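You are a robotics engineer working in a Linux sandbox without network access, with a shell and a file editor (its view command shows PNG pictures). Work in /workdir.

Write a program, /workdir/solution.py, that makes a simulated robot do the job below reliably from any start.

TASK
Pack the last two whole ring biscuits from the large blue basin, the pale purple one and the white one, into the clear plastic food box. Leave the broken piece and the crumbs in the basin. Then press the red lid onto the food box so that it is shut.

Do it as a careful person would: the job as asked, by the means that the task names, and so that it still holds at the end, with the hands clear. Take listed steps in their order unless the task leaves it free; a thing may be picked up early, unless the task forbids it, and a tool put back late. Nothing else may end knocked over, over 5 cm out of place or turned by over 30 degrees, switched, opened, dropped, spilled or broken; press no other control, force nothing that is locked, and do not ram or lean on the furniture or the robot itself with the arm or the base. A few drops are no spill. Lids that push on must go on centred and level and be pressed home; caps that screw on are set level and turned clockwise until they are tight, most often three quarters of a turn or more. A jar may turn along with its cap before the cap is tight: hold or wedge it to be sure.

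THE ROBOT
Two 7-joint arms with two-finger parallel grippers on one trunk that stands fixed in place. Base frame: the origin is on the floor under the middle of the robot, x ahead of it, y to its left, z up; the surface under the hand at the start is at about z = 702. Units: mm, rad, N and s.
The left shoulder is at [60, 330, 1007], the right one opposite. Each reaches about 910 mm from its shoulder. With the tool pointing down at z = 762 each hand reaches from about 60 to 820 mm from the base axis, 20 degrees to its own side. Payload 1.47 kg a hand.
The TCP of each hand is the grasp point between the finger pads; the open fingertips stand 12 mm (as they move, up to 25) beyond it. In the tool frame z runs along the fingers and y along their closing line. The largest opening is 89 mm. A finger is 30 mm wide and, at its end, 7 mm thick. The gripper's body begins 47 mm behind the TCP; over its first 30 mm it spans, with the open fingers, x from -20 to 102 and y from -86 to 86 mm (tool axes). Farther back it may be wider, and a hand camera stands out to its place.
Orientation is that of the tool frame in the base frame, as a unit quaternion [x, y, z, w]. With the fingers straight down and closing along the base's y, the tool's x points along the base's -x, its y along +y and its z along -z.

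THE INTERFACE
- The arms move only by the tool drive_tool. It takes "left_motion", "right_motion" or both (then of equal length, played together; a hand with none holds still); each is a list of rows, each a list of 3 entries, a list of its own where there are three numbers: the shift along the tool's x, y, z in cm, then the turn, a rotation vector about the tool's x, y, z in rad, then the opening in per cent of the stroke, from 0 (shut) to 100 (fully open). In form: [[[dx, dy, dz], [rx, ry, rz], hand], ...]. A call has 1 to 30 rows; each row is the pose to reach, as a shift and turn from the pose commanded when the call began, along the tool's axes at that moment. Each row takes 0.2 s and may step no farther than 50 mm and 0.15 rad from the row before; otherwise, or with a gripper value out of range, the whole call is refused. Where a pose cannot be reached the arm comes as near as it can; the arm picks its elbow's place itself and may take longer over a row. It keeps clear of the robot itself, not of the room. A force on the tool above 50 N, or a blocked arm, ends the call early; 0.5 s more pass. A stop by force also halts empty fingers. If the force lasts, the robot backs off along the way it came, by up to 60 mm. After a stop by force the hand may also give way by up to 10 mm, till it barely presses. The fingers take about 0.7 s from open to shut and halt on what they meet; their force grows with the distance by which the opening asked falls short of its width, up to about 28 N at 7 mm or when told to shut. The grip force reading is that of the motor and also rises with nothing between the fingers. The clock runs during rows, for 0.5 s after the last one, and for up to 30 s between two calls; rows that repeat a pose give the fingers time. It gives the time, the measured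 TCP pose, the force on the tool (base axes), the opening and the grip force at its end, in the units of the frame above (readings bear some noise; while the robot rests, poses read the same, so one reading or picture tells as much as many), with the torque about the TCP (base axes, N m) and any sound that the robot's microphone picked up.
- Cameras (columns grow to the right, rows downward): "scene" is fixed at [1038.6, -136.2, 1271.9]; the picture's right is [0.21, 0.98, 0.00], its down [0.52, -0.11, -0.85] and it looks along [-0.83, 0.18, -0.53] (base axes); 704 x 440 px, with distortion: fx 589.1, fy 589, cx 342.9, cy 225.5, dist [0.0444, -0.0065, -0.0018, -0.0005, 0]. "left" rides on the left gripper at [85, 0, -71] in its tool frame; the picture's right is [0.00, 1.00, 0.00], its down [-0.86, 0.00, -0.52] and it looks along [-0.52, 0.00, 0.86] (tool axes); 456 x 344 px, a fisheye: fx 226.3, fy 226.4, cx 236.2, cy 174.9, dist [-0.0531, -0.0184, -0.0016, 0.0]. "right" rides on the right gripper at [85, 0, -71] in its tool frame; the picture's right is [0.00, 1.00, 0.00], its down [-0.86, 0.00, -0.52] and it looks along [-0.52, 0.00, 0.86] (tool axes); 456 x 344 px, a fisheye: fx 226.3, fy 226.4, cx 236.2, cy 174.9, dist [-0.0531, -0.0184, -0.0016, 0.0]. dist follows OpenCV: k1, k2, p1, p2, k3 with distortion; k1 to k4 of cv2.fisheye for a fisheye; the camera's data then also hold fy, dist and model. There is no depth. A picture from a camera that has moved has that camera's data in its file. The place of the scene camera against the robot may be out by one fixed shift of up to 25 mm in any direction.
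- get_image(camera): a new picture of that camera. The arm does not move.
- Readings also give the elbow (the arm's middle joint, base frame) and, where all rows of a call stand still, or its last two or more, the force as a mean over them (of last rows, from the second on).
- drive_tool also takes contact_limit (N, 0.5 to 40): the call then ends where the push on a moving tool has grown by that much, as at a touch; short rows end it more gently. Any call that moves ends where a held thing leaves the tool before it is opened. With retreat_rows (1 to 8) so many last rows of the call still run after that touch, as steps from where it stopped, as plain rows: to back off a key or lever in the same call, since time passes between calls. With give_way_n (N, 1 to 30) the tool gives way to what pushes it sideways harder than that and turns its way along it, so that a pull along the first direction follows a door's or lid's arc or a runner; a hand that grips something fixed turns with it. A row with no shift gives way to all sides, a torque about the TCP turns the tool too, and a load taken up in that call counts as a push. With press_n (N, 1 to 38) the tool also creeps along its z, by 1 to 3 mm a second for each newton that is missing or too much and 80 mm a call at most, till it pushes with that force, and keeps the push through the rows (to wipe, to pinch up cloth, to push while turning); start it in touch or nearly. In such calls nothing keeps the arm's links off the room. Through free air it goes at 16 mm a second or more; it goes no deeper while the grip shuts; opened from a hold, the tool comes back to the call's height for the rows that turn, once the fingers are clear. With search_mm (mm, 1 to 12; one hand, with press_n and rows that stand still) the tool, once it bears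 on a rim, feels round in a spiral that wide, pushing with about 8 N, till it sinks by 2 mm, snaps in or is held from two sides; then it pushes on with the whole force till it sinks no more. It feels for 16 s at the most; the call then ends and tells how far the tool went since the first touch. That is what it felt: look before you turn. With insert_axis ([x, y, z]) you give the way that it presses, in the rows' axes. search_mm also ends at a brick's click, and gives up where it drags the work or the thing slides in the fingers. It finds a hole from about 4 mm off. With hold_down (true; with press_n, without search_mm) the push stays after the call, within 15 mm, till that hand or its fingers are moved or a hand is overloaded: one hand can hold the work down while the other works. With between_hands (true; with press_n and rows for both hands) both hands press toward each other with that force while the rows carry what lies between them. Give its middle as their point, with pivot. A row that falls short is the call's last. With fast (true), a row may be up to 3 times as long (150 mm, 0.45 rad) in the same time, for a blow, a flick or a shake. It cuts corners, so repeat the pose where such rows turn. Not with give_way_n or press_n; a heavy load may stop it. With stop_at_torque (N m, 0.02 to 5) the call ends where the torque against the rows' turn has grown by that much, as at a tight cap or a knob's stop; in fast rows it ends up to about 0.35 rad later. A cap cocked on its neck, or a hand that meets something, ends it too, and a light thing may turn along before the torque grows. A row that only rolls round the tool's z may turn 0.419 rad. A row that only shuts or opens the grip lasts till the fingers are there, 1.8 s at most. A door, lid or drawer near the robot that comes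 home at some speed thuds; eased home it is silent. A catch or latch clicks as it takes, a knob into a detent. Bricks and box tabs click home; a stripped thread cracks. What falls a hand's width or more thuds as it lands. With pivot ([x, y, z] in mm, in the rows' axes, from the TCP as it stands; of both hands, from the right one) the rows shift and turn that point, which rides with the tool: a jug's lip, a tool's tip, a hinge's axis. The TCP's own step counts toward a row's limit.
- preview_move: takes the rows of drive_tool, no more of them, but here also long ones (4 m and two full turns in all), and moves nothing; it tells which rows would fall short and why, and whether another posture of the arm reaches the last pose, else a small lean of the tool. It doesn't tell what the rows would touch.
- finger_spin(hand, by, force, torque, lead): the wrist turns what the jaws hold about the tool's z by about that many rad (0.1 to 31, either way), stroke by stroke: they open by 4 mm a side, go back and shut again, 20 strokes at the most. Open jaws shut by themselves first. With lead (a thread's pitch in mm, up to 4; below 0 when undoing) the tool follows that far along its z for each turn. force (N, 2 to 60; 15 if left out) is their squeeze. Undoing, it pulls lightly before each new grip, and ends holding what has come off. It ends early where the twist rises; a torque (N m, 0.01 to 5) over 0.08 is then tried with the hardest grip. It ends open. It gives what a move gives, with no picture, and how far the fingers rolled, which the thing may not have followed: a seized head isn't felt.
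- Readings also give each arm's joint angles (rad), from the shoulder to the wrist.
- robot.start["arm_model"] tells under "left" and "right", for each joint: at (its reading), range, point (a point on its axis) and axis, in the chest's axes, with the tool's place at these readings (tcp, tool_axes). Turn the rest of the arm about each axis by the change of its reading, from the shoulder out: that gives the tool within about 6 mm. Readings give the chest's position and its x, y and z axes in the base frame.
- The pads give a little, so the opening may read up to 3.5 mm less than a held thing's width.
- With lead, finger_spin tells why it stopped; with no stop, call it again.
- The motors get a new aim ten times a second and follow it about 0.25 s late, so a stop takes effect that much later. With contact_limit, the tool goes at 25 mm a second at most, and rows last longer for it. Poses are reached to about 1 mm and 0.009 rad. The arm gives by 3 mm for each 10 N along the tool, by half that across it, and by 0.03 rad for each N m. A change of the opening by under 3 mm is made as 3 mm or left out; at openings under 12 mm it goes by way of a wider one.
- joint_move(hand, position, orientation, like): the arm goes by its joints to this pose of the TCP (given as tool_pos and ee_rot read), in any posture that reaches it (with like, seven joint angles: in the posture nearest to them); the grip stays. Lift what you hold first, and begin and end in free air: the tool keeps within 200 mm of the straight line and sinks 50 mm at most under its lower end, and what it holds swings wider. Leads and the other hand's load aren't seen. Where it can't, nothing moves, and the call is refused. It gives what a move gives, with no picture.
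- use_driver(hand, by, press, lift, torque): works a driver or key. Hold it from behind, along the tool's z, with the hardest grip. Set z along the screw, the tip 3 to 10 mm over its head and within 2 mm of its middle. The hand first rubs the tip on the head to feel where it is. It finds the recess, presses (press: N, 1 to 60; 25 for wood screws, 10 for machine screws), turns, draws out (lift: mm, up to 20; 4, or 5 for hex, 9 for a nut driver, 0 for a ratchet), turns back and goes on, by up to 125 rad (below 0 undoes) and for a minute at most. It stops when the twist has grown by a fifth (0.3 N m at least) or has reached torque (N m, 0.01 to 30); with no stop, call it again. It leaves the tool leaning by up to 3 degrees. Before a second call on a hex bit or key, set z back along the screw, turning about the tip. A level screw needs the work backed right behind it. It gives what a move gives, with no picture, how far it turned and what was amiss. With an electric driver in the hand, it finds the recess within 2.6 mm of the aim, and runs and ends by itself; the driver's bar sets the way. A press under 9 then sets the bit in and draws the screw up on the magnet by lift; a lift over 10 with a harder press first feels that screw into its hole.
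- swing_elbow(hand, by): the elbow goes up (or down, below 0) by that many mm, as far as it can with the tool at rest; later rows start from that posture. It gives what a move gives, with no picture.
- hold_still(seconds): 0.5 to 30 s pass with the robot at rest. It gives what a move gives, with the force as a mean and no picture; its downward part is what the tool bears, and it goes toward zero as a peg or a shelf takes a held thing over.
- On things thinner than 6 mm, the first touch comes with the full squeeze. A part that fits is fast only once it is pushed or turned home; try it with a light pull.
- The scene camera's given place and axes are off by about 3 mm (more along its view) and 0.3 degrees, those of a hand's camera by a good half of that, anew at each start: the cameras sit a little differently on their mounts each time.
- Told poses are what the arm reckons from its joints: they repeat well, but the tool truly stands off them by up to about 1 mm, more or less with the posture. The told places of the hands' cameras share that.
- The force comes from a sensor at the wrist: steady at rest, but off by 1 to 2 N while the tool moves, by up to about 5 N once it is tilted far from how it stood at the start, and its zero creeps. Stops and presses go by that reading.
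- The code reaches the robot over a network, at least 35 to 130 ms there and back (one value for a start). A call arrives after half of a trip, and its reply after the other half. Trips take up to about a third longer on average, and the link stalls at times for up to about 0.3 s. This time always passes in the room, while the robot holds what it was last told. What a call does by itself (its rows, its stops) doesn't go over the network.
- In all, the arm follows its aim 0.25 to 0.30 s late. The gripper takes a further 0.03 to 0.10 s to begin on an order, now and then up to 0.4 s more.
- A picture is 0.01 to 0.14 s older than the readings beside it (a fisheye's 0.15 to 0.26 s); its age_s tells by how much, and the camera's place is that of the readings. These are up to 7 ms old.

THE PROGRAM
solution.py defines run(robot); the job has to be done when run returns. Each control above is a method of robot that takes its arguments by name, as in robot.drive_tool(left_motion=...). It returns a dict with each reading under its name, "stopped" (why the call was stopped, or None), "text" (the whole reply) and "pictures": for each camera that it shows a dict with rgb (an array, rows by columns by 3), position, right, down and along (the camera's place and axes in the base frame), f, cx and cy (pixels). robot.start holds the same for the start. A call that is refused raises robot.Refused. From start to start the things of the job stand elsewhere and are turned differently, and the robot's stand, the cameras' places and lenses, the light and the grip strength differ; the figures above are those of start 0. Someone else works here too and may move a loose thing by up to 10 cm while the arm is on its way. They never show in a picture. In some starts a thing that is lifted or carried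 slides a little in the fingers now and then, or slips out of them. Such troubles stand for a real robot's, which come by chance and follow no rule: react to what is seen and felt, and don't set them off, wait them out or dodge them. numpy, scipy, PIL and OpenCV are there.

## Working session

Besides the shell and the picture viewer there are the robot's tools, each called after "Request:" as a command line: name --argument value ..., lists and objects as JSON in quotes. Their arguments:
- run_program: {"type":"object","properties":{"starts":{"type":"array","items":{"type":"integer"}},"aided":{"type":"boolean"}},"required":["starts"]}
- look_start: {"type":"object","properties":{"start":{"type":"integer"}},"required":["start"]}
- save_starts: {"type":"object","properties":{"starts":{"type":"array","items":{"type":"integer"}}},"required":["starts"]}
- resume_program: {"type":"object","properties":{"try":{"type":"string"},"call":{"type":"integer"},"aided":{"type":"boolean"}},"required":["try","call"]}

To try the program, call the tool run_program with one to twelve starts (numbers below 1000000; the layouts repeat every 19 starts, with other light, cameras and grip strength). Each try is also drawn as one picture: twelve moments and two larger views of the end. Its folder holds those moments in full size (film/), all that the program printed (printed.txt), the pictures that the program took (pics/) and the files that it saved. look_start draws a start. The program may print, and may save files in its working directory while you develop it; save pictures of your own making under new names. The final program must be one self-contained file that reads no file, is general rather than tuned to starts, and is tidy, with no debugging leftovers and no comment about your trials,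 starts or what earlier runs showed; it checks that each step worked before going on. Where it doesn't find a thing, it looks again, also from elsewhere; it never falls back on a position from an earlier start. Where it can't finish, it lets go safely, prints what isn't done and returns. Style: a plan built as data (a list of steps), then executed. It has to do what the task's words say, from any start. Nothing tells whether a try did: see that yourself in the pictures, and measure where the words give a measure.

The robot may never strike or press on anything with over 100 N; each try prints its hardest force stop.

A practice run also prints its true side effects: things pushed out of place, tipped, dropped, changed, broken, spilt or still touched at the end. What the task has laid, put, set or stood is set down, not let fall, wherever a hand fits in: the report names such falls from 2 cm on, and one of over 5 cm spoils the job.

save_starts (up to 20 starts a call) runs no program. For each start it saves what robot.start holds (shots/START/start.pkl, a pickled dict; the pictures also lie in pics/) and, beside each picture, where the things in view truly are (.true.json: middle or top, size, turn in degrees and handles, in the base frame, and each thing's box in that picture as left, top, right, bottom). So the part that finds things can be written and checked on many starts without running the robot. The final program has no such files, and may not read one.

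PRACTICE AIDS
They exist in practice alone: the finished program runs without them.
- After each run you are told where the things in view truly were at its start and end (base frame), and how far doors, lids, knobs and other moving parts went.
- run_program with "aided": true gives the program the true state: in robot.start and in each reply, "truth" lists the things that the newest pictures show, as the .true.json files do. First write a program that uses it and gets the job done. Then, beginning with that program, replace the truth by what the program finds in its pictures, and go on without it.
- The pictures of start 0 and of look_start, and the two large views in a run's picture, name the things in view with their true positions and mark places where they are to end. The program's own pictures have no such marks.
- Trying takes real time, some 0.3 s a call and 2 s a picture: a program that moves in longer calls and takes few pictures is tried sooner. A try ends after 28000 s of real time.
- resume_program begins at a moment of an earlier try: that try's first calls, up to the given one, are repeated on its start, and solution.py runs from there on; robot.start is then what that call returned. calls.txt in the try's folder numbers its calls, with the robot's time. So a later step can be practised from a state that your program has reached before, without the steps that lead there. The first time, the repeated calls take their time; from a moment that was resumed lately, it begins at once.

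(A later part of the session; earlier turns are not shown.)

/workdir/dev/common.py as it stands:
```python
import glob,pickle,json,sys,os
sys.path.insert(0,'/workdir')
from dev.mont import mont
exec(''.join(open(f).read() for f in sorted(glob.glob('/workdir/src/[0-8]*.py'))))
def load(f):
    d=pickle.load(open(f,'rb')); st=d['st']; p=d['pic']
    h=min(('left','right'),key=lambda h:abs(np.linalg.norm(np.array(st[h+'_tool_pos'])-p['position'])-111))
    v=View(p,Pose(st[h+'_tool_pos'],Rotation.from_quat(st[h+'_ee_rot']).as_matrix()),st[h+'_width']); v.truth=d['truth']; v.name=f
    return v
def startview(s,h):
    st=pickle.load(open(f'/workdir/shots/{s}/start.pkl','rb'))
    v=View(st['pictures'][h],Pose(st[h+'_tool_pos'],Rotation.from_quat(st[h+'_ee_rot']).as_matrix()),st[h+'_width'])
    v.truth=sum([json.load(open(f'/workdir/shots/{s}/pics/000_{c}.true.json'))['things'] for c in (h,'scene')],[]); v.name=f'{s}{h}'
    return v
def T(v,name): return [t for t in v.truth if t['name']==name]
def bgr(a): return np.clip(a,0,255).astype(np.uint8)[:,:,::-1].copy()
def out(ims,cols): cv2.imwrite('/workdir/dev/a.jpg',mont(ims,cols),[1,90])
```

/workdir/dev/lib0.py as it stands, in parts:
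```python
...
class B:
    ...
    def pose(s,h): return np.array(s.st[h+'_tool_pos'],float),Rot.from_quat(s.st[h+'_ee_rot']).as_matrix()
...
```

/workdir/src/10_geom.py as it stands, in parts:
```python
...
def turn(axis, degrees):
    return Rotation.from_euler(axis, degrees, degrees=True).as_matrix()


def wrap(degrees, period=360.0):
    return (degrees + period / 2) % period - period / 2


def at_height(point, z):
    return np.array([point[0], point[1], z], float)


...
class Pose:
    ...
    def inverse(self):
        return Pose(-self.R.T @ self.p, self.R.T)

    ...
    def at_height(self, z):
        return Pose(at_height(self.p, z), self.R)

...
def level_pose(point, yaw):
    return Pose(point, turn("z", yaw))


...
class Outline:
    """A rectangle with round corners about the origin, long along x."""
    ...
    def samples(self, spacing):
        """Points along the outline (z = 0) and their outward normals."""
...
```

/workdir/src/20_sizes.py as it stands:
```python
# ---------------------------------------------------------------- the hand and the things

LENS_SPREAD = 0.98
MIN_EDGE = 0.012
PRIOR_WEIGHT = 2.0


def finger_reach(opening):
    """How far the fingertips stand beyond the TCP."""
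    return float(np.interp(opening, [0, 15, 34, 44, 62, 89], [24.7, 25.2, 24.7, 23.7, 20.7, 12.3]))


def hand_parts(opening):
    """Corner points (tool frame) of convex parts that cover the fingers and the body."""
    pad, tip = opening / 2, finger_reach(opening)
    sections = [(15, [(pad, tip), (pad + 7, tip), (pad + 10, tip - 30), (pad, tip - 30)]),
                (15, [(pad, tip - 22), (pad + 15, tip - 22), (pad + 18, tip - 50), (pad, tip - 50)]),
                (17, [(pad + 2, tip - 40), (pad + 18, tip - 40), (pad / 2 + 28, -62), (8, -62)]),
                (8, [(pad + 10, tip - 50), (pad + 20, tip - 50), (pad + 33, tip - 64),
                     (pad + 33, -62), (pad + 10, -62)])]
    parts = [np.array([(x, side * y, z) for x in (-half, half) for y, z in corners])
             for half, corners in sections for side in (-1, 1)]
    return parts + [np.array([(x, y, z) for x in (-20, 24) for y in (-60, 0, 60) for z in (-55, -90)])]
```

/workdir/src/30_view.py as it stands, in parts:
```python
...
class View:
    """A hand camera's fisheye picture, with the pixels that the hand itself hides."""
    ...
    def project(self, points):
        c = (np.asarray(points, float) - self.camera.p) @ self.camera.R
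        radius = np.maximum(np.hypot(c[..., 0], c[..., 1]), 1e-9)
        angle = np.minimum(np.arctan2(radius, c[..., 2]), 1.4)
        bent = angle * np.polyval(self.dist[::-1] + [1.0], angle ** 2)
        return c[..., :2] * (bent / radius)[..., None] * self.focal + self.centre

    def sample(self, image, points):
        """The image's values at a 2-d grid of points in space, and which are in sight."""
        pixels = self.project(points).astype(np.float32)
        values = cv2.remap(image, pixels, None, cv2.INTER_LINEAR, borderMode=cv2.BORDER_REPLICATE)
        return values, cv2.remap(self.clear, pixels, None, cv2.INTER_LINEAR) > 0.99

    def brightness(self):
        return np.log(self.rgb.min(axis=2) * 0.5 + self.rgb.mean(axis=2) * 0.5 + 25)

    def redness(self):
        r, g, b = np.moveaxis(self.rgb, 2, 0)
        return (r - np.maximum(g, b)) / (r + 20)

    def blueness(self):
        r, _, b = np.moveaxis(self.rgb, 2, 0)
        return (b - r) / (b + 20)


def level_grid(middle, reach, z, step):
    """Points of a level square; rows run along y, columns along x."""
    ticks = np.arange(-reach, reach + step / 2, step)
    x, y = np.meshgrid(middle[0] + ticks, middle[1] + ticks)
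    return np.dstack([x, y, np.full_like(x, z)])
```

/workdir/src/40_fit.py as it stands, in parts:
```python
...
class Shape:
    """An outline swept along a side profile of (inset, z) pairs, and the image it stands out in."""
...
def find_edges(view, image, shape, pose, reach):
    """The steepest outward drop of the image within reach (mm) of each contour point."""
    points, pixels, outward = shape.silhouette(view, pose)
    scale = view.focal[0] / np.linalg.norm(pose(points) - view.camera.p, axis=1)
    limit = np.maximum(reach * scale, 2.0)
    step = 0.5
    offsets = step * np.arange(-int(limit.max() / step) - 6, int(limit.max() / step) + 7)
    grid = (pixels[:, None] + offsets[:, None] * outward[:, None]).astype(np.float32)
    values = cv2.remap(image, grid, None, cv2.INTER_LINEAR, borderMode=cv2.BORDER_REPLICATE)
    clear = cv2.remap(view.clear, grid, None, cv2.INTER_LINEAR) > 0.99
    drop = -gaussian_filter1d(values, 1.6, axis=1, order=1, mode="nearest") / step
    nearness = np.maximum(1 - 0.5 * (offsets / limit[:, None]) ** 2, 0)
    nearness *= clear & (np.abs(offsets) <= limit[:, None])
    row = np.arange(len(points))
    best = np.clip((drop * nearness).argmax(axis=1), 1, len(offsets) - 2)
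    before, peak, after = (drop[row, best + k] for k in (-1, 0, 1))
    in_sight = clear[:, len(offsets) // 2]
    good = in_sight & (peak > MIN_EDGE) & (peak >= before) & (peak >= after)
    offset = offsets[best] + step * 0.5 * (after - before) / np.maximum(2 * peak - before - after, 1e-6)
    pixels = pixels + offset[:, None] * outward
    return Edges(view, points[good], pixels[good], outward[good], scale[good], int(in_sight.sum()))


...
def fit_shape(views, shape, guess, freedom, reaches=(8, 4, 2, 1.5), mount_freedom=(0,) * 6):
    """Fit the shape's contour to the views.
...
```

```bash
cd /workdir; python3 - <<'E'
import pickle,glob
for s in range(19):
    d=pickle.load(open(f'shots/{s}/start.pkl','rb')); f=lambda a:' '.join(f'{x:5.2f}' for x in a)
    print(f'{s:2}',f(d['left_joint angles']),[int(x) for x in d['left_elbow']],'|',f(d['right_joint angles']))
for g in sorted(glob.glob('runs/009*/held4.pkl')): 
    d=pickle.load(open(g,'rb'))['st'];print(f(d['right_joint angles']),d['right_elbow'],d.get("right joints allow a turn about the tool's z of"))
print(pickle.load(open('runs/009_start6/boxL0.pkl','rb'))['st']['text'][600:])
E
cat >> dev/common.py <<'E'
def plots(series,n,lo,hi,w=1300,h=130):
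    ims=[]
    for title,pts in series:
        im=np.full((h,w,3),255,np.uint8)
        for y in range(int(lo),int(hi)+1): cv2.line(im,(0,int((hi-y)/(hi-lo)*h)),(w,int((hi-y)/(hi-lo)*h)),(0,0,0) if y==0 else (210,210,210))
        for k,(x,y) in enumerate(pts):
            c=tuple(int(a) for a in np.random.RandomState(k).randint(0,220,3))
            for a,b in zip(x,y): cv2.circle(im,(int(a/n*w),int((hi-b)/(hi-lo)*h)),1,c,-1)
        cv2.putText(im,title,(3,12),0,.45,(0,0,0)); im[-1]=(255,0,0); ims.append(im)
    out(ims,1)
def resid(v,S,f):
    v.camera=v.camera@f.mount
    e=find_edges(v,cv2.GaussianBlur(S.image(v),(0,0),.7),S,f.pose,4)
    r=-np.sum((v.project(f.pose(e.points))-e.pixels)*e.outward,1)/e.scale
    v.camera=v.camera@f.mount.inverse()
    return np.argmin(np.linalg.norm(e.points[:,None,:2]-S.base[None,:,:2],axis=2),1),r
def rv(R): return Rotation.from_matrix(R).as_rotvec(degrees=True).round(2)
E
cat > dev/t2.py <<'E'
exec(open('/workdir/dev/common.py').read())
import time
def lidshape(L=170,W=98,R=26,r=5,img=View.redness):
    prof=[(r*(1-np.cos(a)),-r*(1-np.sin(a))) for a in np.linspace(0,np.pi/2,6)]+[(0,-17)]
    return Shape(Outline(L,W,R),prof,img)
S=lidshape()
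ser=[['',[]] for k in range(6)]
for s in (0,2,5,8,11,14,15):
    V=[load(f'runs/009_start{s}/lid{k}.pkl') for k in range(6)]
    t=T(V[0],'lid')[0]; P=level_pose(at_height(t['centre'],729),-90)
    t0=time.time()
    f=fit_shape(V,S,P,(10,10,0,0,0,5),mount_freedom=(2,2,2,.2,.2,.2))
    print(s,(f.pose.p-P.p).round(2),round(f.pose.yaw,2),round(f.support,2),f.mount.p.round(2),rv(f.mount.R),round(time.time()-t0,2))
    for k,v in enumerate(V):
        ser[k][1].append(resid(v,S,f)); ser[k][0]=str(f.pose.inverse()(v.camera.p).round())
n=len(S.base); ser.append(['xy/30',[(range(n),S.base[:,0]/30),(range(n),S.base[:,1]/30)]])
plots(ser,n,-3,4)
E
python3 dev/t2.py
```

```text
 0  1.45 -0.43 -1.02  2.22 -0.40  1.18 -2.52 [91, 433, 1284] |  1.48 -0.45 -0.88  2.08 -0.35  1.38 -2.42
 1  1.60 -0.47 -1.21  2.14 -0.46  1.22 -2.54 [112, 444, 1276] |  1.45 -0.30 -0.89  2.07 -0.24  1.27 -2.48
 2  1.26 -0.53 -0.86  2.15 -0.40  1.37 -2.59 [61, 455, 1277] |  0.56 -0.10 -0.05  2.10 -0.01  1.13 -2.63
 3  1.35 -0.52 -0.95  2.20 -0.44  1.29 -2.54 [75, 456, 1275] |  0.96 -0.19 -0.45  2.02 -0.08  1.29 -2.60
 4  1.04 -0.36 -0.80  2.20 -0.27  1.21 -2.77 [58, 409, 1294] |  0.64 -0.11 -0.13  2.11 -0.02  1.14 -2.63
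 5  1.46 -0.63 -0.86  2.16 -0.47  1.44 -2.37 [83, 479, 1263] |  0.48 -0.02  0.09  1.88  0.00  1.28 -2.57
 6 -0.95 -0.31  0.76  2.20  0.23  1.18  2.84 [59, 266, 1298] |  0.67 -0.12  0.06  1.92  0.01  1.34 -2.41
 7  1.23 -0.58 -0.90  2.13 -0.45  1.41 -2.65 [53, 468, 1271] |  1.45 -0.38 -0.87  2.06 -0.30  1.34 -2.46
 8  1.35 -0.58 -0.93  2.25 -0.48  1.30 -2.50 [70, 472, 1269] |  0.49 -0.08  0.02  2.11  0.00  1.11 -2.63
 9 -0.98 -0.25  0.72  1.90  0.17  1.44  2.84 [69, 282, 1300] |  0.98 -0.19 -0.46  1.95 -0.09  1.36 -2.60
10  0.61 -0.51 -0.30  2.26 -0.15  1.38 -2.76 [-13, 399, 1287] |  1.45 -0.34 -0.89  2.11 -0.27  1.26 -2.47
11  0.68 -0.26 -0.25  2.20 -0.07  1.19 -2.68 [48, 357, 1302] |  0.83 -0.35 -0.19  2.09 -0.07  1.39 -2.48
12  0.70 -0.18 -0.22  2.07 -0.04  1.25 -2.65 [64, 340, 1304] |  1.38 -0.58 -0.79  2.09 -0.40  1.49 -2.43
13  0.92 -0.44 -0.48  2.08 -0.20  1.46 -2.64 [28, 410, 1292] |  1.42 -0.50 -0.86  2.18 -0.39  1.33 -2.42
14  1.05 -0.55 -0.58  2.12 -0.29  1.50 -2.58 [26, 444, 1279] |  0.71 -0.13 -0.22  2.14 -0.03  1.13 -2.63
15  1.45 -0.68 -0.83  2.13 -0.48  1.51 -2.37 [80, 489, 1257] |  0.63 -0.16  0.07  1.91  0.01  1.40 -2.45
16  0.64 -0.10 -0.33  2.09 -0.04  1.15 -2.82 [87, 330, 1303] |  1.37 -0.60 -0.83  2.22 -0.44  1.38 -2.41
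17  0.69 -0.23 -0.24  2.16 -0.06  1.21 -2.67 [54, 351, 1304] |  1.45 -0.48 -0.84  2.05 -0.36  1.44 -2.43
18  0.90 -0.63 -0.50  2.18 -0.28  1.53 -2.64 [-4, 452, 1270] |  0.55 -0.09 -0.11  1.97 -0.01  1.27 -2.70
 1.26  0.09 -0.76  2.46  0.50  0.49  0.38 [114.0, -279.2, 1295.1] [3.142, -3.491]
 1.64  0.56 -1.08  2.15  0.94  0.66  0.70 [94.1, -150.0, 1242.1] [2.443, -4.189]
 1.03  0.51 -0.57  1.91  0.69  0.76  0.19 [176.9, -189.0, 1242.1] [3.142, -4.363]
 1.33  0.23 -0.55  2.33  0.35  0.39  1.21 [112.0, -230.0, 1282.0] [2.269, -4.538]
 0.84  0.58 -0.45  1.73  0.60  0.96 -0.33 [210.0, -196.9, 1227.1] [3.665, -3.665]
 0.69  0.70 -0.23  1.47  0.46  1.04 -0.34 [244.0, -193.1, 1196.8] [3.665, -3.316]
-0.17  0.49  0.94  2.16 -0.43  0.54  1.14 [228.9, -315.1, 1252.1] [2.269, -4.712]
 0.54  0.70  0.13  1.43  0.08  1.20 -0.87 [253.0, -205.8, 1196.0] [4.363, -2.618]
02, 0.01, 0.0]
right_width: 88.8
right_grip_force: 0.1
right_joint angles: [0.567, 0.494, -0.393, 1.969, 0.284, 0.726, -1.311]
right_elbow: [223.9, -249.1, 1241.8]
left joints allow a turn about the tool's z of: [6.109, 0.0]
right joints allow a turn about the tool's z of: [4.712, -2.618]
chest position: [-0.0, 0.0, 1006.8]
chest axes: [[1.0, -0.0001, 0.0], [0.0001, 1.0, 0.0], [0.0, 0.0, 1.0]]
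0 [-0.31 -0.89  0.  ] -90.09 0.43 [-0.32 -1.66  3.69] [-0.16 -0.01 -0.05] 0.24
2 [0.   0.28 0.  ] -89.93 0.43 [ 2.18 -0.79  4.57] [ 0.04 -0.12 -0.33] 0.25
5 [ 0.07 -1.16  0.  ] -89.87 0.38 [-0.41 -0.88  2.8 ] [-0.07 -0.09 -0.23] 0.22
8 [-0.19 -1.13  0.  ] -89.94 0.43 [ 2.   -0.74  0.7 ] [-0.21 -0.06 -0.26] 0.22
11 [-0.4  -0.45  0.  ] -89.96 0.47 [ 1.51  0.65 -0.78] [-0.08 -0.15 -0.16] 0.19
14 [ 0.08 -0.42  0.  ] -89.98 0.48 [ 2.17 -0.18  4.42] [-0.19  0.19 -0.21] 0.21
15 [0.15 0.37 0.  ] -89.88 0.46 [ 0.32 -0.68 -1.64] [-0.24  0.12 -0.21] 0.19
```

View /workdir/dev/a.jpg

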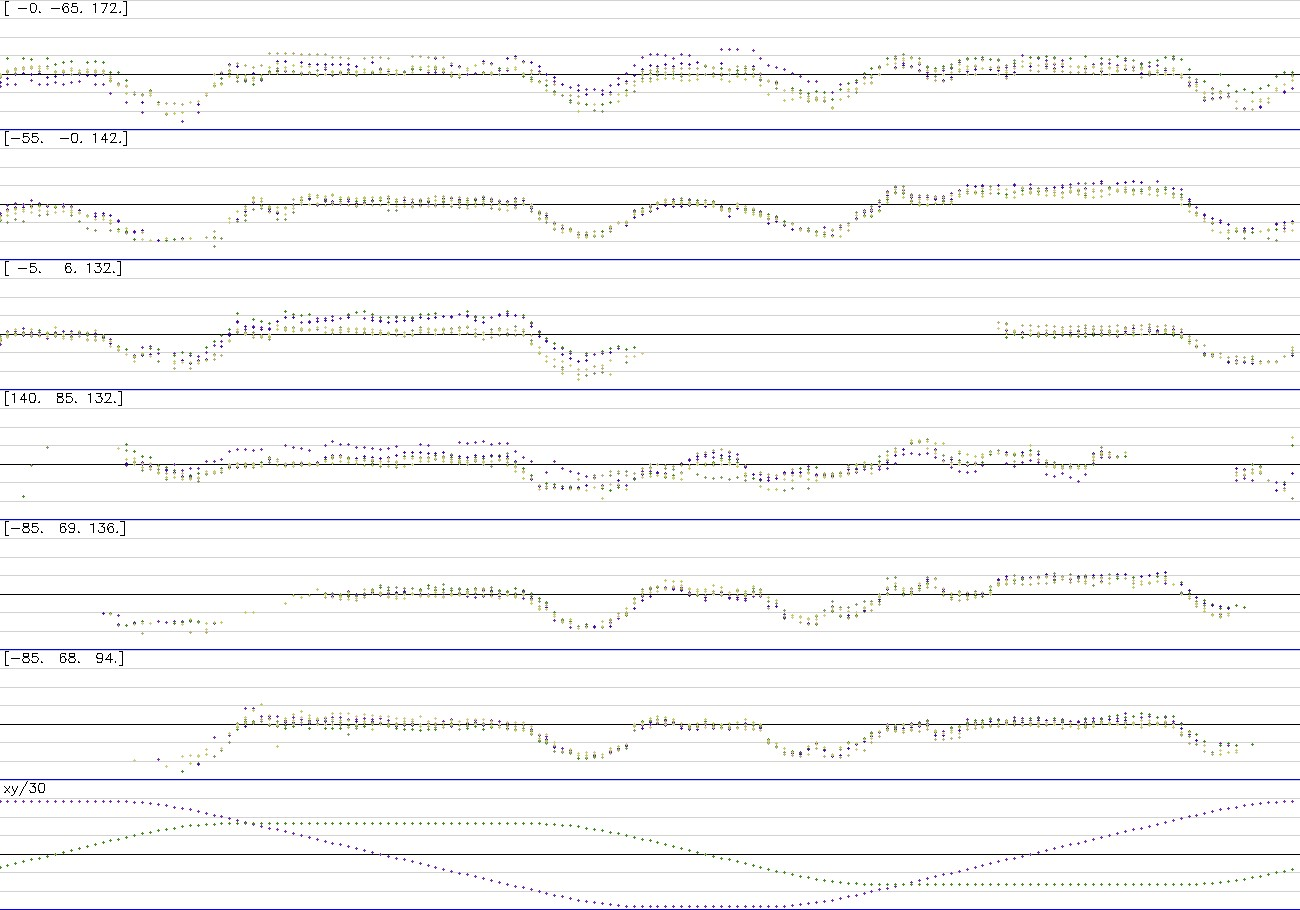

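```bash
cd /workdir; python3 - <<'E'
p='/workdir/src/40_fit.py'; s=open(p).read()
s=s.replace("""    nearness *= clear & (np.abs(offsets) <= limit[:, None])
""","""    crest = (drop >= np.roll(drop, 1, axis=1)) & (drop >= np.roll(drop, -1, axis=1))
    nearness *= clear & crest & (np.abs(offsets) <= limit[:, None])
""").replace("good = in_sight & (peak > MIN_EDGE) & (peak >= before) & (peak >= after)","good = in_sight & (peak > MIN_EDGE) & (nearness[row, best] > 0)")
open(p,'w').write(s)
E
cat > dev/t3.py <<'E'
exec(open('/workdir/dev/common.py').read())
def mk(c):
    def img(v):
        r,g,b=np.moveaxis(v.rgb,2,0); return (r-np.maximum(g,b))/(r+c)*(150+c)/170
    return img
def lidshape(L=170,W=98,R=30,r=5,c=20,h=17):
    prof=[(r*(1-np.cos(a)),-r*(1-np.sin(a))) for a in np.linspace(0,np.pi/2,6)]+[(0,-h)]
    return Shape(Outline(L,W,R),prof,mk(c))
D={s:[load(f'runs/009_start{s}/lid{k}.pkl') for k in range(6)] for s in (0,2,5,8,11,14,15)}
def ev(show=False,**kw):
    S=lidshape(**kw); E=[];M=[];R=[];ser=[['',[]] for k in range(6)]
    for s,V in D.items():
        t=T(V[0],'lid')[0]; P=level_pose(at_height(t['centre'],729),-90)
        f=fit_shape(V,S,P,(10,10,0,0,0,5),mount_freedom=(2,2,2,.2,.2,.2)); E.append((f.pose.p-P.p)[:2]); M.append(np.r_[f.mount.p,rv(f.mount.R)])
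        for k,v in enumerate(V):
            i,r=resid(v,S,f); R.append(r); ser[k][1].append((i,r)); ser[k][0]=str(f.pose.inverse()(v.camera.p).round())
    R=np.concatenate(R); print(kw,'res',np.mean(np.minimum(abs(R),1.5)).round(3),'pos',np.mean(E,0).round(2),np.std(E,0).round(2),'mount',np.mean(M,0).round(2),round(f.support,2))
    if show: plots(ser,len(S.base),-2,3,h=110); print(np.round(M,2))
if __name__=='__main__':
  for c in (20,100,2000):
    for r in (3,5,7): ev(c=c,r=r)
  for R in (28,29,31,32): ev(c=100,R=R)
  for L,W in ((169,98),(171,98),(169,97),(171,99)): ev(c=100,L=L,W=W)
  ev(True,c=100)
E
python3 dev/t3.py
```

```text
{'c': 20, 'r': 3} res 0.339 pos [-0.32 -0.42] [0.26 0.52] mount [ 0.42 -0.11  0.64 -0.17  0.14 -0.22] 0.97
{'c': 20, 'r': 5} res 0.37 pos [-0.31 -0.46] [0.28 0.53] mount [ 0.6  -0.96  1.93 -0.23  0.1  -0.3 ] 0.95
{'c': 20, 'r': 7} res 0.412 pos [-0.3  -0.51] [0.3  0.55] mount [ 0.74 -1.77  3.25 -0.27  0.07 -0.39] 0.92
{'c': 100, 'r': 3} res 0.242 pos [-0.29 -0.1 ] [0.25 0.54] mount [ 0.83 -0.09 -0.38 -0.2   0.08 -0.18] 0.98
{'c': 100, 'r': 5} res 0.271 pos [-0.3  -0.13] [0.28 0.54] mount [ 0.98 -0.99  0.9  -0.26  0.06 -0.28] 0.97
{'c': 100, 'r': 7} res 0.325 pos [-0.28 -0.15] [0.3  0.54] mount [ 1.1  -1.87  2.2  -0.32  0.04 -0.36] 0.96
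{'c': 2000, 'r': 3} res 0.197 pos [-0.31  0.06] [0.24 0.51] mount [ 1.16  0.13 -1.42 -0.19  0.02 -0.12] 0.98
{'c': 2000, 'r': 5} res 0.211 pos [-0.31  0.05] [0.26 0.52] mount [ 1.27 -0.8  -0.16 -0.26  0.01 -0.22] 0.97
{'c': 2000, 'r': 7} res 0.257 pos [-0.29  0.05] [0.28 0.52] mount [ 1.41 -1.71  1.13 -0.33 -0.   -0.3 ] 0.96
{'c': 100, 'R': 28} res 0.376 pos [-0.34 -0.14] [0.26 0.52] mount [ 0.85 -0.78  0.59 -0.21  0.11 -0.29] 0.96
{'c': 100, 'R': 29} res 0.312 pos [-0.35 -0.16] [0.28 0.52] mount [ 0.88 -0.84  0.7  -0.22  0.09 -0.3 ] 0.98
{'c': 100, 'R': 31} res 0.268 pos [-0.24 -0.1 ] [0.26 0.56] mount [ 1.01 -1.04  1.14 -0.27  0.06 -0.26] 0.96
{'c': 100, 'R': 32} res 0.297 pos [-0.22 -0.08] [0.26 0.56] mount [ 1.05 -1.15  1.34 -0.28  0.04 -0.28] 0.96
{'c': 100, 'L': 169, 'W': 98} res 0.282 pos [-0.17  0.01] [0.24 0.57] mount [ 1.24 -0.88  1.34 -0.22 -0.   -0.25] 0.96
{'c': 100, 'L': 171, 'W': 98} res 0.326 pos [-0.48 -0.31] [0.29 0.49] mount [ 0.6  -0.94  0.48 -0.24  0.14 -0.33] 0.97
{'c': 100, 'L': 169, 'W': 97} res 0.353 pos [-0.14 -0.28] [0.29 0.57] mount [ 0.71 -1.1   2.22 -0.27  0.09 -0.26] 0.95
{'c': 100, 'L': 171, 'W': 99} res 0.267 pos [-0.43  0.02] [0.24 0.52] mount [ 1.07 -0.59 -0.44 -0.18  0.09 -0.25] 0.98
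{'c': 100} res 0.271 pos [-0.3  -0.13] [0.28 0.54] mount [ 0.98 -0.99  0.9  -0.26  0.06 -0.28] 0.97
[[-0.82 -2.7   2.8  -0.41  0.13 -0.36]
 [ 1.39 -1.7   3.56 -0.24  0.13 -0.54]
 [-0.49 -1.54  1.74 -0.2  -0.01 -0.43]
 [ 2.09 -1.04 -0.48 -0.37 -0.01 -0.21]
 [ 2.02  0.84 -1.78 -0.05 -0.22 -0.09]
 [ 2.23 -0.09  3.22 -0.25  0.23 -0.12]
 [ 0.41 -0.73 -2.76 -0.31  0.17 -0.18]]
```

View /workdir/dev/a.jpg

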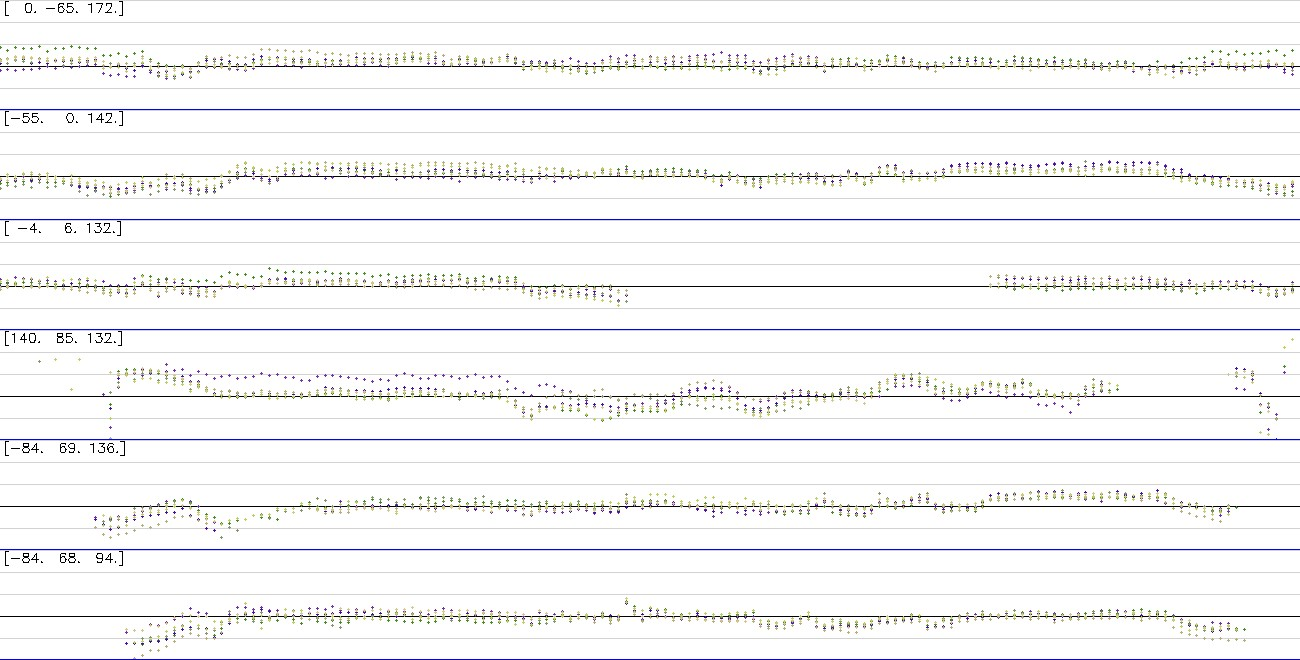

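```bash
cd /workdir; python3 - <<'E'
p='/workdir/src/30_view.py'; s=open(p).read()
a=s.index("    def brightness(self)"); b=s.index("def level_grid")
s=s[:a]+'''    def brightness(self):
        return (self.rgb.min(axis=2) + self.rgb.mean(axis=2)) / 250

    def redness(self):
        return (self.rgb[..., 0] - self.rgb[..., 1:].max(axis=2)) / 170

    def is_red(self):
        r, g, b = np.moveaxis(cv2.GaussianBlur(self.rgb, (0, 0), 1), 2, 0)
        return (r - np.maximum(g, b) > 0.33 * (r + 20)) & (g - b < 0.3 * (r - g))

    def is_blue(self):
        r, _, b = np.moveaxis(cv2.GaussianBlur(self.rgb, (0, 0), 1), 2, 0)
        return b - r > 0.33 * (b + 20)

    def is_light_blue(self):
        r, g, b = np.moveaxis(cv2.GaussianBlur(self.rgb, (0, 0), 1), 2, 0)
        return self.is_blue() & (g - r > 0.52 * (b - r))


'''+s[b:]
s=s.replace("values = cv2.remap(image, pixels,","values = cv2.remap(image.astype(np.float32), pixels,")
open(p,'w').write(s)
E
cat > src/50_find.py <<'E'
# ---------------------------------------------------------------- finding the things

BOX = Shape(Outline(162, 90, 24), [(0.7, 0), (0, -1), (0, -3)], View.brightness)
LID = Shape(Outline(169.6, 98, 30), [(4, 0), (2.5, -0.3), (1.2, -1.2), (0.3, -2.5), (0, -4), (0, -17)],
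            View.redness)
BOX_HEIGHT = 61
LID_HEIGHT = 27
BASIN_HEIGHT = 83
RING_RADIUS = 17
ON_LEVEL = (10, 10, 2, 0, 0, 6)


def is_sound(fit, in_sight=0.6):
    return fit.support > 0.72 and fit.in_sight > in_sight


def find_box(view, table):
    """The box's rim: its outline is swept over a top view, and the best matches are fitted."""
    step = 2.0
    grid = level_grid(view.tool.p, 340, table + BOX_HEIGHT, step)
    top, seen = view.sample(np.log(view.brightness() + 0.2), grid)
    coloured, _ = view.sample(view.is_red() | view.is_light_blue(), grid)
    top = cv2.GaussianBlur(top, (0, 0), 0.8)
    slope = np.dstack(np.gradient(top)[::-1])
    slope *= (seen / (np.linalg.norm(slope, axis=2) + 0.04))[..., None]
    allowed = cv2.blur(coloured, (25, 25)) < 0.5
    points, normals = BOX.outline.samples(step)
    matches = []
    for yaw in np.arange(-90, 90, 3.0):
        axes = turn("z", yaw)
        kernel = np.zeros((91, 91, 2), np.float32)
        for inset, weight in ((0, -1.0), (6, 0.6)):
            cells = np.round((points - inset * normals) @ axes.T / step).astype(int) + 45
            np.add.at(kernel, (cells[:, 1], cells[:, 0]), weight * (normals @ axes.T)[:, :2] / len(points))
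        score = allowed * sum(cv2.filter2D(slope[..., k], -1, kernel[..., k], borderType=cv2.BORDER_CONSTANT)
                              for k in (0, 1))
        cell = np.unravel_index(score.argmax(), score.shape)
        matches.append((score[cell], yaw, cell))
    fits = [fit_shape([view], BOX, level_pose(grid[cell], yaw), ON_LEVEL, (4, 2, 1.5))
            for score, yaw, cell in sorted(matches)[-2:] if score > 0.3]
    view.dbg = max(matches)[0], fits
    return max(filter(is_sound, fits), key=lambda fit: fit.support, default=None)


def patches(view, mask, z, smallest):
    """The mask's patches in a top view, largest first, as (pose, length, width, area)."""
    step = 2.0
    grid = level_grid(view.tool.p, 450, z, step)
    top, seen = view.sample(mask, grid)
    top = cv2.morphologyEx(((top > 0.5) & seen).astype(np.uint8), cv2.MORPH_OPEN, np.ones((3, 3), np.uint8))
    contours, _ = cv2.findContours(top, cv2.RETR_EXTERNAL, cv2.CHAIN_APPROX_SIMPLE)
    found = []
    for contour in sorted(contours, key=cv2.contourArea, reverse=True):
        area = cv2.contourArea(contour) * step ** 2
        if area > smallest:
            middle, (a, b), angle = cv2.minAreaRect(contour)
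            pose = level_pose(grid[0, 0] + step * at_height(middle, 0), wrap(angle + 90 * (a < b), 180))
            found.append((pose, step * max(a, b), step * min(a, b), area))
    return found


def find_basin(view, table):
    for pose, length, width, _ in patches(view, view.is_light_blue(), table + BASIN_HEIGHT - 3, 30000):
        view.dbg = length, width
        if abs(length - 291) < 22 and abs(width - 191) < 18:
            return pose.at_height(table + BASIN_HEIGHT)
    return None


Ring = namedtuple("Ring", "point score purple")


def find_rings(view, middle, reach, z):
    """Whole rings near a point: pale all the way round, and paler than what surrounds them."""
    grid = level_grid(middle, reach + 24, z, 1.0)
    rgb, seen = view.sample(view.rgb, grid)
    rgb = cv2.GaussianBlur(rgb, (0, 0), 1.0)
    pale = np.log(rgb.min(axis=2) + 15)
    size = len(pale) - 48
    angles = np.linspace(0, 2 * np.pi, 24, endpoint=False)

    def circle(image, radius):
        corners = 24 + np.round(radius * np.c_[np.sin(angles), np.cos(angles)]).astype(int)
        return np.array([image[i:i + size, j:j + size] for i, j in corners])

    body = np.minimum(circle(pale, 9), circle(pale, 13))
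    around = circle(pale, RING_RADIUS + 3.5)
    whole = np.sort(body, axis=0)[1] - np.median(around, axis=0)
    free = np.sort(body - around, axis=0)[5]
    score = np.minimum(whole, free) * circle(seen, RING_RADIUS).all(axis=0)
    score = cv2.GaussianBlur(score, (0, 0), 1.0)
    inner = grid[24:-24, 24:-24]
    rings = []
    while score.max() > MIN_RING_SCORE:
        best = float(score.max())
        apart = np.linalg.norm(inner - inner[np.unravel_index(score.argmax(), score.shape)], axis=2)
        weight = np.maximum(score - 0.6 * best, 0) * (apart < 7)
        r, g, b = rgb[24:-24, 24:-24][(apart > 8) & (apart < 13)].mean(axis=0)
        if min(r, g, b) > 0.6 * max(r, g, b):
            rings.append(Ring(np.tensordot(weight, inner, 2) / weight.sum(), best, float((r + b) / (2 * g))))
        score[apart < 22] = 0
    return rings


E
sed -i 's/^MIN_EDGE = 0.012/MIN_EDGE = 0.012\nMIN_RING_SCORE = 0.05/' src/20_sizes.py
cat > dev/t4.py <<'E'
exec(open('/workdir/dev/common.py').read())
import time
V=[startview(s,h) for s in range(19) for h in ('left','right')]+[load(f) for p in ('boxL0','held1','on0','basin1') for f in sorted(glob.glob(f'runs/009*/{p}.pkl'))]
for v in V:
    t0=time.time(); f=find_box(v,702); dt=time.time()-t0; t=(T(v,'food box') or [None])[0]; o=f'{v.name[-16:]:16} box {v.dbg[0]:.2f} '
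    if f and t: o+=f"{(f.pose.p-at_height(t['centre'],763)).round(1)} {wrap(f.pose.yaw-t['yaw'],180):.1f} s{f.support:.2f} v{f.in_sight:.2f}"
    else: o+='NONE '+str([(round(x.support,2),round(x.in_sight,2)) for x in v.dbg[1]])
    if 'left' in v.name or 'basin' in v.name:
        v.dbg=None; b=find_basin(v,702); t=T(v,'large serving basin')[0]
        o+=f" | basin {np.round(v.dbg) if v.dbg else ''} "+(f"{(b.p-t['centre'])[:2].round()} {b.yaw:.0f}" if b else 'NONE')
        R=find_rings(v,t['centre'],200,715); tr=np.array([x['centre'] for x in T(v,'ring biscuit')])
        o+=' | '+' '.join(f"{r.score:.2f}/{np.linalg.norm((tr-r.point)[:,:2],axis=1).min():.1f}" for r in R[:4])
    print(o)
print(dt)
E
python3 dev/t4.py
```

```text
0left            box 0.88 [ 0.9 -0.4  0.6] 0.1 s0.99 v1.00 | basin [296. 194.] [ 1. -2.] 0 | 0.79/0.7 0.61/2.3 0.13/63.9 0.09/178.2
0right           box 1.14 [-2.1  0.1  0.1] -0.3 s0.99 v1.00
1left            box 1.06 [-1.7 -3.7 -0.3] -0.3 s0.98 v1.00 | basin  NONE | 0.84/3.4 0.71/4.6 0.08/175.8 0.08/62.9
1right           box 1.12 [-0.6 -1.  -0.1] -0.2 s1.00 v1.00
2left            box 0.83 [-3.9  1.1 -1.3] -0.4 s0.97 v1.00 | basin [296. 194.] [-4. -1.] 0 | 0.68/4.6 0.51/4.0 0.10/68.4 0.09/180.7
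2right           box 1.01 [-1.2 -1.5  0.4] 0.1 s1.00 v0.90
3left            box 1.07 [-2.  -2.8  0.2] 0.4 s0.95 v1.00 | basin  NONE | 0.71/3.4 0.69/3.9 0.09/174.3
3right           box 1.04 [-1.3 -2.2 -0.3] -0.1 s1.00 v1.00
4left            box 0.98 [-0.1 -1.1 -0.9] 0.3 s1.00 v1.00 | basin  NONE | 0.76/0.5 0.68/2.0 0.07/177.9 0.07/63.6
4right           box 0.87 [-2.  -0.9 -1.5] -0.0 s1.00 v0.87
5left            box 0.90 [-1.9 -0.7  0.5] 0.1 s1.00 v1.00 | basin  NONE | 0.56/1.7 0.54/2.5 0.08/138.0 0.06/175.4
5right           box 1.06 [-1.3 -0.9  0.9] 0.2 s1.00 v1.00
6left            box 0.95 [-1.1 -1.5 -4.3] -0.2 s0.98 v1.00 | basin  NONE | 0.92/2.5 0.79/2.9 0.08/180.0
6right           box 1.08 [-3.2 -0.8  0.2] 0.1 s1.00 v1.00
7left            box 0.85 [-2.7  1.3 -3.3] 0.8 s1.00 v1.00 | basin [294. 192.] [-4.  0.] 0 | 0.81/5.0 0.68/4.4 0.06/182.5
7right           box 1.08 [-0.8 -2.7  1.9] 0.1 s0.98 v1.00
8left            box 0.90 [-3.   1.  -3.4] 0.1 s0.97 v1.00 | basin [294. 192.] [-5. -0.] 0 | 0.69/5.2 0.65/4.6 0.10/67.0 0.07/177.5
8right           box 1.02 [-1.2 -3.1 -2.6] 0.2 s0.99 v1.00
9left            box 0.88 [-1.4  2.9 -1.6] -0.4 s0.99 v1.00 | basin  NONE | 0.78/4.3 0.68/2.4 0.09/186.2 0.05/251.9
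9right           box 1.02 [-3.1 -3.7 -0.1] 0.1 s1.00 v1.00
10left           box 0.76 [-4.9 -2.1  1.2] 0.2 s1.00 v0.82 | basin  NONE | 0.70/5.7 0.61/5.5 0.08/176.2 0.05/66.0
10right          box 0.91 [-1.   3.3  0.1] 0.0 s0.99 v0.87
11left           box 0.99 [-0.3 -1.8  1.5] -0.2 s1.00 v0.92 | basin [302. 194.] [ 2. -3.] 0 | 0.62/1.6 0.47/5.0 0.06/124.1 0.06/244.2
11right          box 0.91 [-2.1 -2.4 -2.9] -0.4 s0.98 v1.00
12left           box 0.95 [-1.5  1.   0.1] -0.0 s0.99 v1.00 | basin [300. 194.] [ 1. -0.] 0 | 0.62/2.0 0.57/1.1 0.14/64.7 0.07/177.7
12right          box 0.92 [-0.   0.9  4.8] 0.0 s1.00 v1.00
13left           box 0.85 [-0.7 -1.5 -1.7] -0.7 s0.98 v1.00 | basin  NONE | 0.70/3.2 0.57/4.6 0.07/174.7 0.06/242.5
13right          box 1.09 [-1.4 -0.1 -0.3] -0.5 s1.00 v1.00
14left           box 0.77 [-6.8 -0.7  2.8] -0.1 s0.96 v0.92 | basin  NONE | 0.63/5.3 0.55/5.4 0.06/138.4 0.06/247.8
14right          box 0.83 [-3.3 -4.  -0.7] -0.0 s0.98 v0.83
15left           box 1.10 [-3.2 -2.4 -1.1] -0.1 s1.00 v1.00 | basin [296. 192.] [-3. -4.] 0 | 0.60/5.2 0.59/5.0 0.10/133.4 0.09/174.5
15right          box 1.01 [-0.1 -2.2 -5.1] 0.0 s0.99 v1.00
16left           box 0.92 [-2.1  2.6 -3.4] -0.2 s1.00 v1.00 | basin [296. 192.] [-2.  2.] 0 | 0.83/4.9 0.72/3.7 0.08/181.0
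16right          box 0.98 [-1.  -0.9 -2.4] -0.1 s1.00 v0.96
17left           box 0.95 [-0.6  2.2 -5.1] -0.2 s0.99 v1.00 | basin [292. 190.] [-3.  2.] 0 | 0.66/5.2 0.66/4.0 0.09/178.8
17right          box 1.12 [-3.1 -0.7 -0.1] -0.6 s1.00 v1.00
18left           box 1.03 [-2.2 -1.4 -0.6] -0.3 s0.96 v1.00 | basin [296. 194.] [-4. -2.] 0 | 0.66/3.3 0.64/3.3 0.10/177.6
18right          box 1.00 [ 0.8 -1.9 -3.6] -0.5 s1.00 v1.00
start0/boxL0.pkl box 1.04 [ 0.9  1.1 -1.4] -0.1 s0.99 v1.00
tart11/boxL0.pkl box 1.17 [ 1.8 -2.   0.1] -0.5 s0.88 v1.00
tart14/boxL0.pkl box 1.04 [ 0.  -2.3 -0.8] -0.3 s0.89 v1.00
tart15/boxL0.pkl box 0.97 [-0.5 -2.8 -3.1] -0.3 s0.93 v1.00
start2/boxL0.pkl box 0.98 [ 0.4 -2.3 -2.6] -0.2 s0.94 v1.00
start5/boxL0.pkl box 1.05 [ 1.5  1.3 -1.7] 0.0 s0.95 v1.00
start6/boxL0.pkl box 0.66 NONE [(0.99, 0.58), (0.99, 0.58)]
start8/boxL0.pkl box 0.88 [ 2.3 -0.3 -3.1] 0.0 s0.98 v1.00
start0/held1.pkl box 1.11 [-1.  -1.4  0.3] -0.3 s0.99 v1.00
tart11/held1.pkl box 0.80 [ 1.   1.8 -5.1] -0.1 s0.97 v1.00
tart14/held1.pkl box 1.13 [2.4 2.6 0. ] 0.0 s0.99 v1.00
tart15/held1.pkl box 0.76 [-0.1  2.3 -5.7] -0.0 s0.99 v1.00
start2/held1.pkl box 1.15 [-0.2  2.1 -0.1] -0.2 s0.97 v1.00
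start5/held1.pkl box 1.09 [-0.1 -0.7 -1.1] 0.1 s0.99 v1.00
start6/held1.pkl box 1.09 [ 4.   0.4 -1. ] -0.3 s0.94 v1.00
start8/held1.pkl box 0.93 [-2.8 -1.  -3.3] -0.2 s0.98 v1.00
9_start0/on0.pkl box 0.31 NONE [(0.17, 1.0), (0.51, 0.81)]
_start11/on0.pkl box 0.41 NONE [(0.5, 1.0), (0.5, 1.0)]
_start14/on0.pkl box 0.99 [ 1.5  2.9 -1.5] 0.0 s0.96 v0.88
_start15/on0.pkl box 0.41 NONE [(0.53, 1.0), (0.53, 1.0)]
9_start2/on0.pkl box 0.44 NONE [(0.51, 1.0), (0.49, 1.0)]
9_start5/on0.pkl box 0.36 NONE [(0.31, 1.0), (0.42, 1.0)]
9_start6/on0.pkl box 0.35 NONE [(0.45, 0.85), (0.51, 0.76)]
9_start8/on0.pkl box 0.44 NONE [(0.63, 0.86), (0.61, 0.88)]
tart0/basin1.pkl box 0.55 NONE [(0.48, 0.89), (0.51, 0.88)] | basin  NONE | 0.86/1.1 0.72/2.8 0.06/60.7
art11/basin1.pkl box 0.54 NONE [(0.54, 0.9), (0.9, 0.58)] | basin  NONE | 0.83/0.9 0.73/3.2 0.06/173.6
art14/basin1.pkl box 0.82 [-2.8 -1.4  0.1] -0.2 s0.90 v1.00 | basin  NONE | 0.86/3.4 0.84/3.4 0.08/63.3 0.05/172.7
art15/basin1.pkl box 0.56 NONE [(0.53, 0.89), (0.52, 0.89)] | basin  NONE | 0.82/3.0 0.75/3.3
tart2/basin1.pkl box 0.58 [-3.4  1.2 -1.4] -0.3 s0.96 v0.67 | basin  NONE | 0.83/3.6 0.69/2.8 0.06/173.7
tart5/basin1.pkl box 0.69 [-0.1  0.4 -1. ] 0.2 s0.93 v0.87 | basin  NONE | 0.84/0.5 0.76/1.4 0.05/62.1
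tart6/basin1.pkl box 0.59 NONE [(0.92, 0.6), (0.58, 0.89)] | basin  NONE | 0.76/2.5 0.68/0.3
tart8/basin1.pkl box 0.77 [-1.8  0.9 -2.9] 0.1 s0.97 v0.76 | basin  NONE | 0.84/3.8 0.76/2.8 0.09/64.9
0.6938576698303223
```

```bash
cd /workdir; cat > dev/t5.py <<'E'
exec(open('/workdir/dev/common.py').read())
for s in range(0,19,2):
    v=startview(s,'left'); c=np.array(T(v,'large serving basin')[0]['centre'])
    def st(pts):
        a,_=v.sample(cv2.GaussianBlur(v.rgb,(0,0),1),pts[None]); r,g,b=a[0].T; return np.percentile((g-r)/(b-r),[5,50,95]).round(2),np.percentile(g/b,[5,50,95]).round(2),np.median(a[0],0).round()
    print(s,*st(Outline(270,178,40).samples(5)[0]+at_height(c,783)),'|',*st(np.array([[c[0]+x,c[1]+y,705] for x in range(140,200,10) for y in range(140,180,10)])))
v=load('runs/002_start0/basin_top.pkl'); ims=[]
for z,O in ((785,[(291,191,50),(236,156,32)]),(705,[(160,100,14)])):
    im,_=v.sample(v.rgb,level_grid((550,160),150,z,1/2.5)[120:-120]); im=bgr(im*1.2)
    for o in O:
        for p in Outline(*o).samples(6)[0]: cv2.circle(im,(int(round((p[0]+150)*2.5)),int(round((p[1]+150)*2.5-120))),1,(0,255,255),-1)
    ims.append(im)
out(ims,2)
E
python3 dev/t5.py
```

```text
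0 [0.57 0.61 0.62] [0.74 0.75 0.76] [ 72. 154. 207.] | [0.42 0.46 0.48] [0.48 0.49 0.51] [  9.  72. 149.]
2 [0.53 0.59 0.61] [0.73 0.75 0.79] [ 68. 136. 182.] | [0.42 0.46 0.48] [0.48 0.49 0.5 ] [  6.  62. 127.]
4 [0.51 0.55 0.57] [0.67 0.69 0.71] [ 68. 155. 225.] | [0.39 0.42 0.44] [0.44 0.45 0.46] [  8.  73. 164.]
6 [0.52 0.57 0.6 ] [0.68 0.7  0.79] [ 69. 165. 236.] | [0.4  0.43 0.45] [0.45 0.47 0.48] [ 10.  83. 179.]
8 [0.51 0.59 0.6 ] [0.69 0.72 0.75] [ 57. 131. 182.] | [0.42 0.45 0.47] [0.47 0.48 0.49] [  7.  67. 140.]
10 [0.45 0.51 0.53] [0.61 0.67 0.71] [ 67. 140. 210.] | [0.37 0.4  0.42] [0.42 0.44 0.44] [  8.  68. 156.]
12 [0.52 0.57 0.58] [0.69 0.71 0.73] [ 61. 138. 196.] | [0.41 0.44 0.45] [0.46 0.47 0.48] [  6.  67. 146.]
14 [0.46 0.52 0.54] [0.61 0.66 0.69] [ 61. 142. 217.] | [0.38 0.41 0.42] [0.42 0.43 0.44] [  6.  69. 161.]
16 [0.54 0.58 0.6 ] [0.69 0.72 0.74] [ 71. 157. 219.] | [0.41 0.44 0.46] [0.45 0.47 0.48] [  8.  77. 166.]
18 [0.53 0.59 0.61] [0.7  0.74 0.77] [ 81. 172. 231.] | [0.41 0.45 0.47] [0.48 0.49 0.5 ] [ 11.  83. 169.]
```

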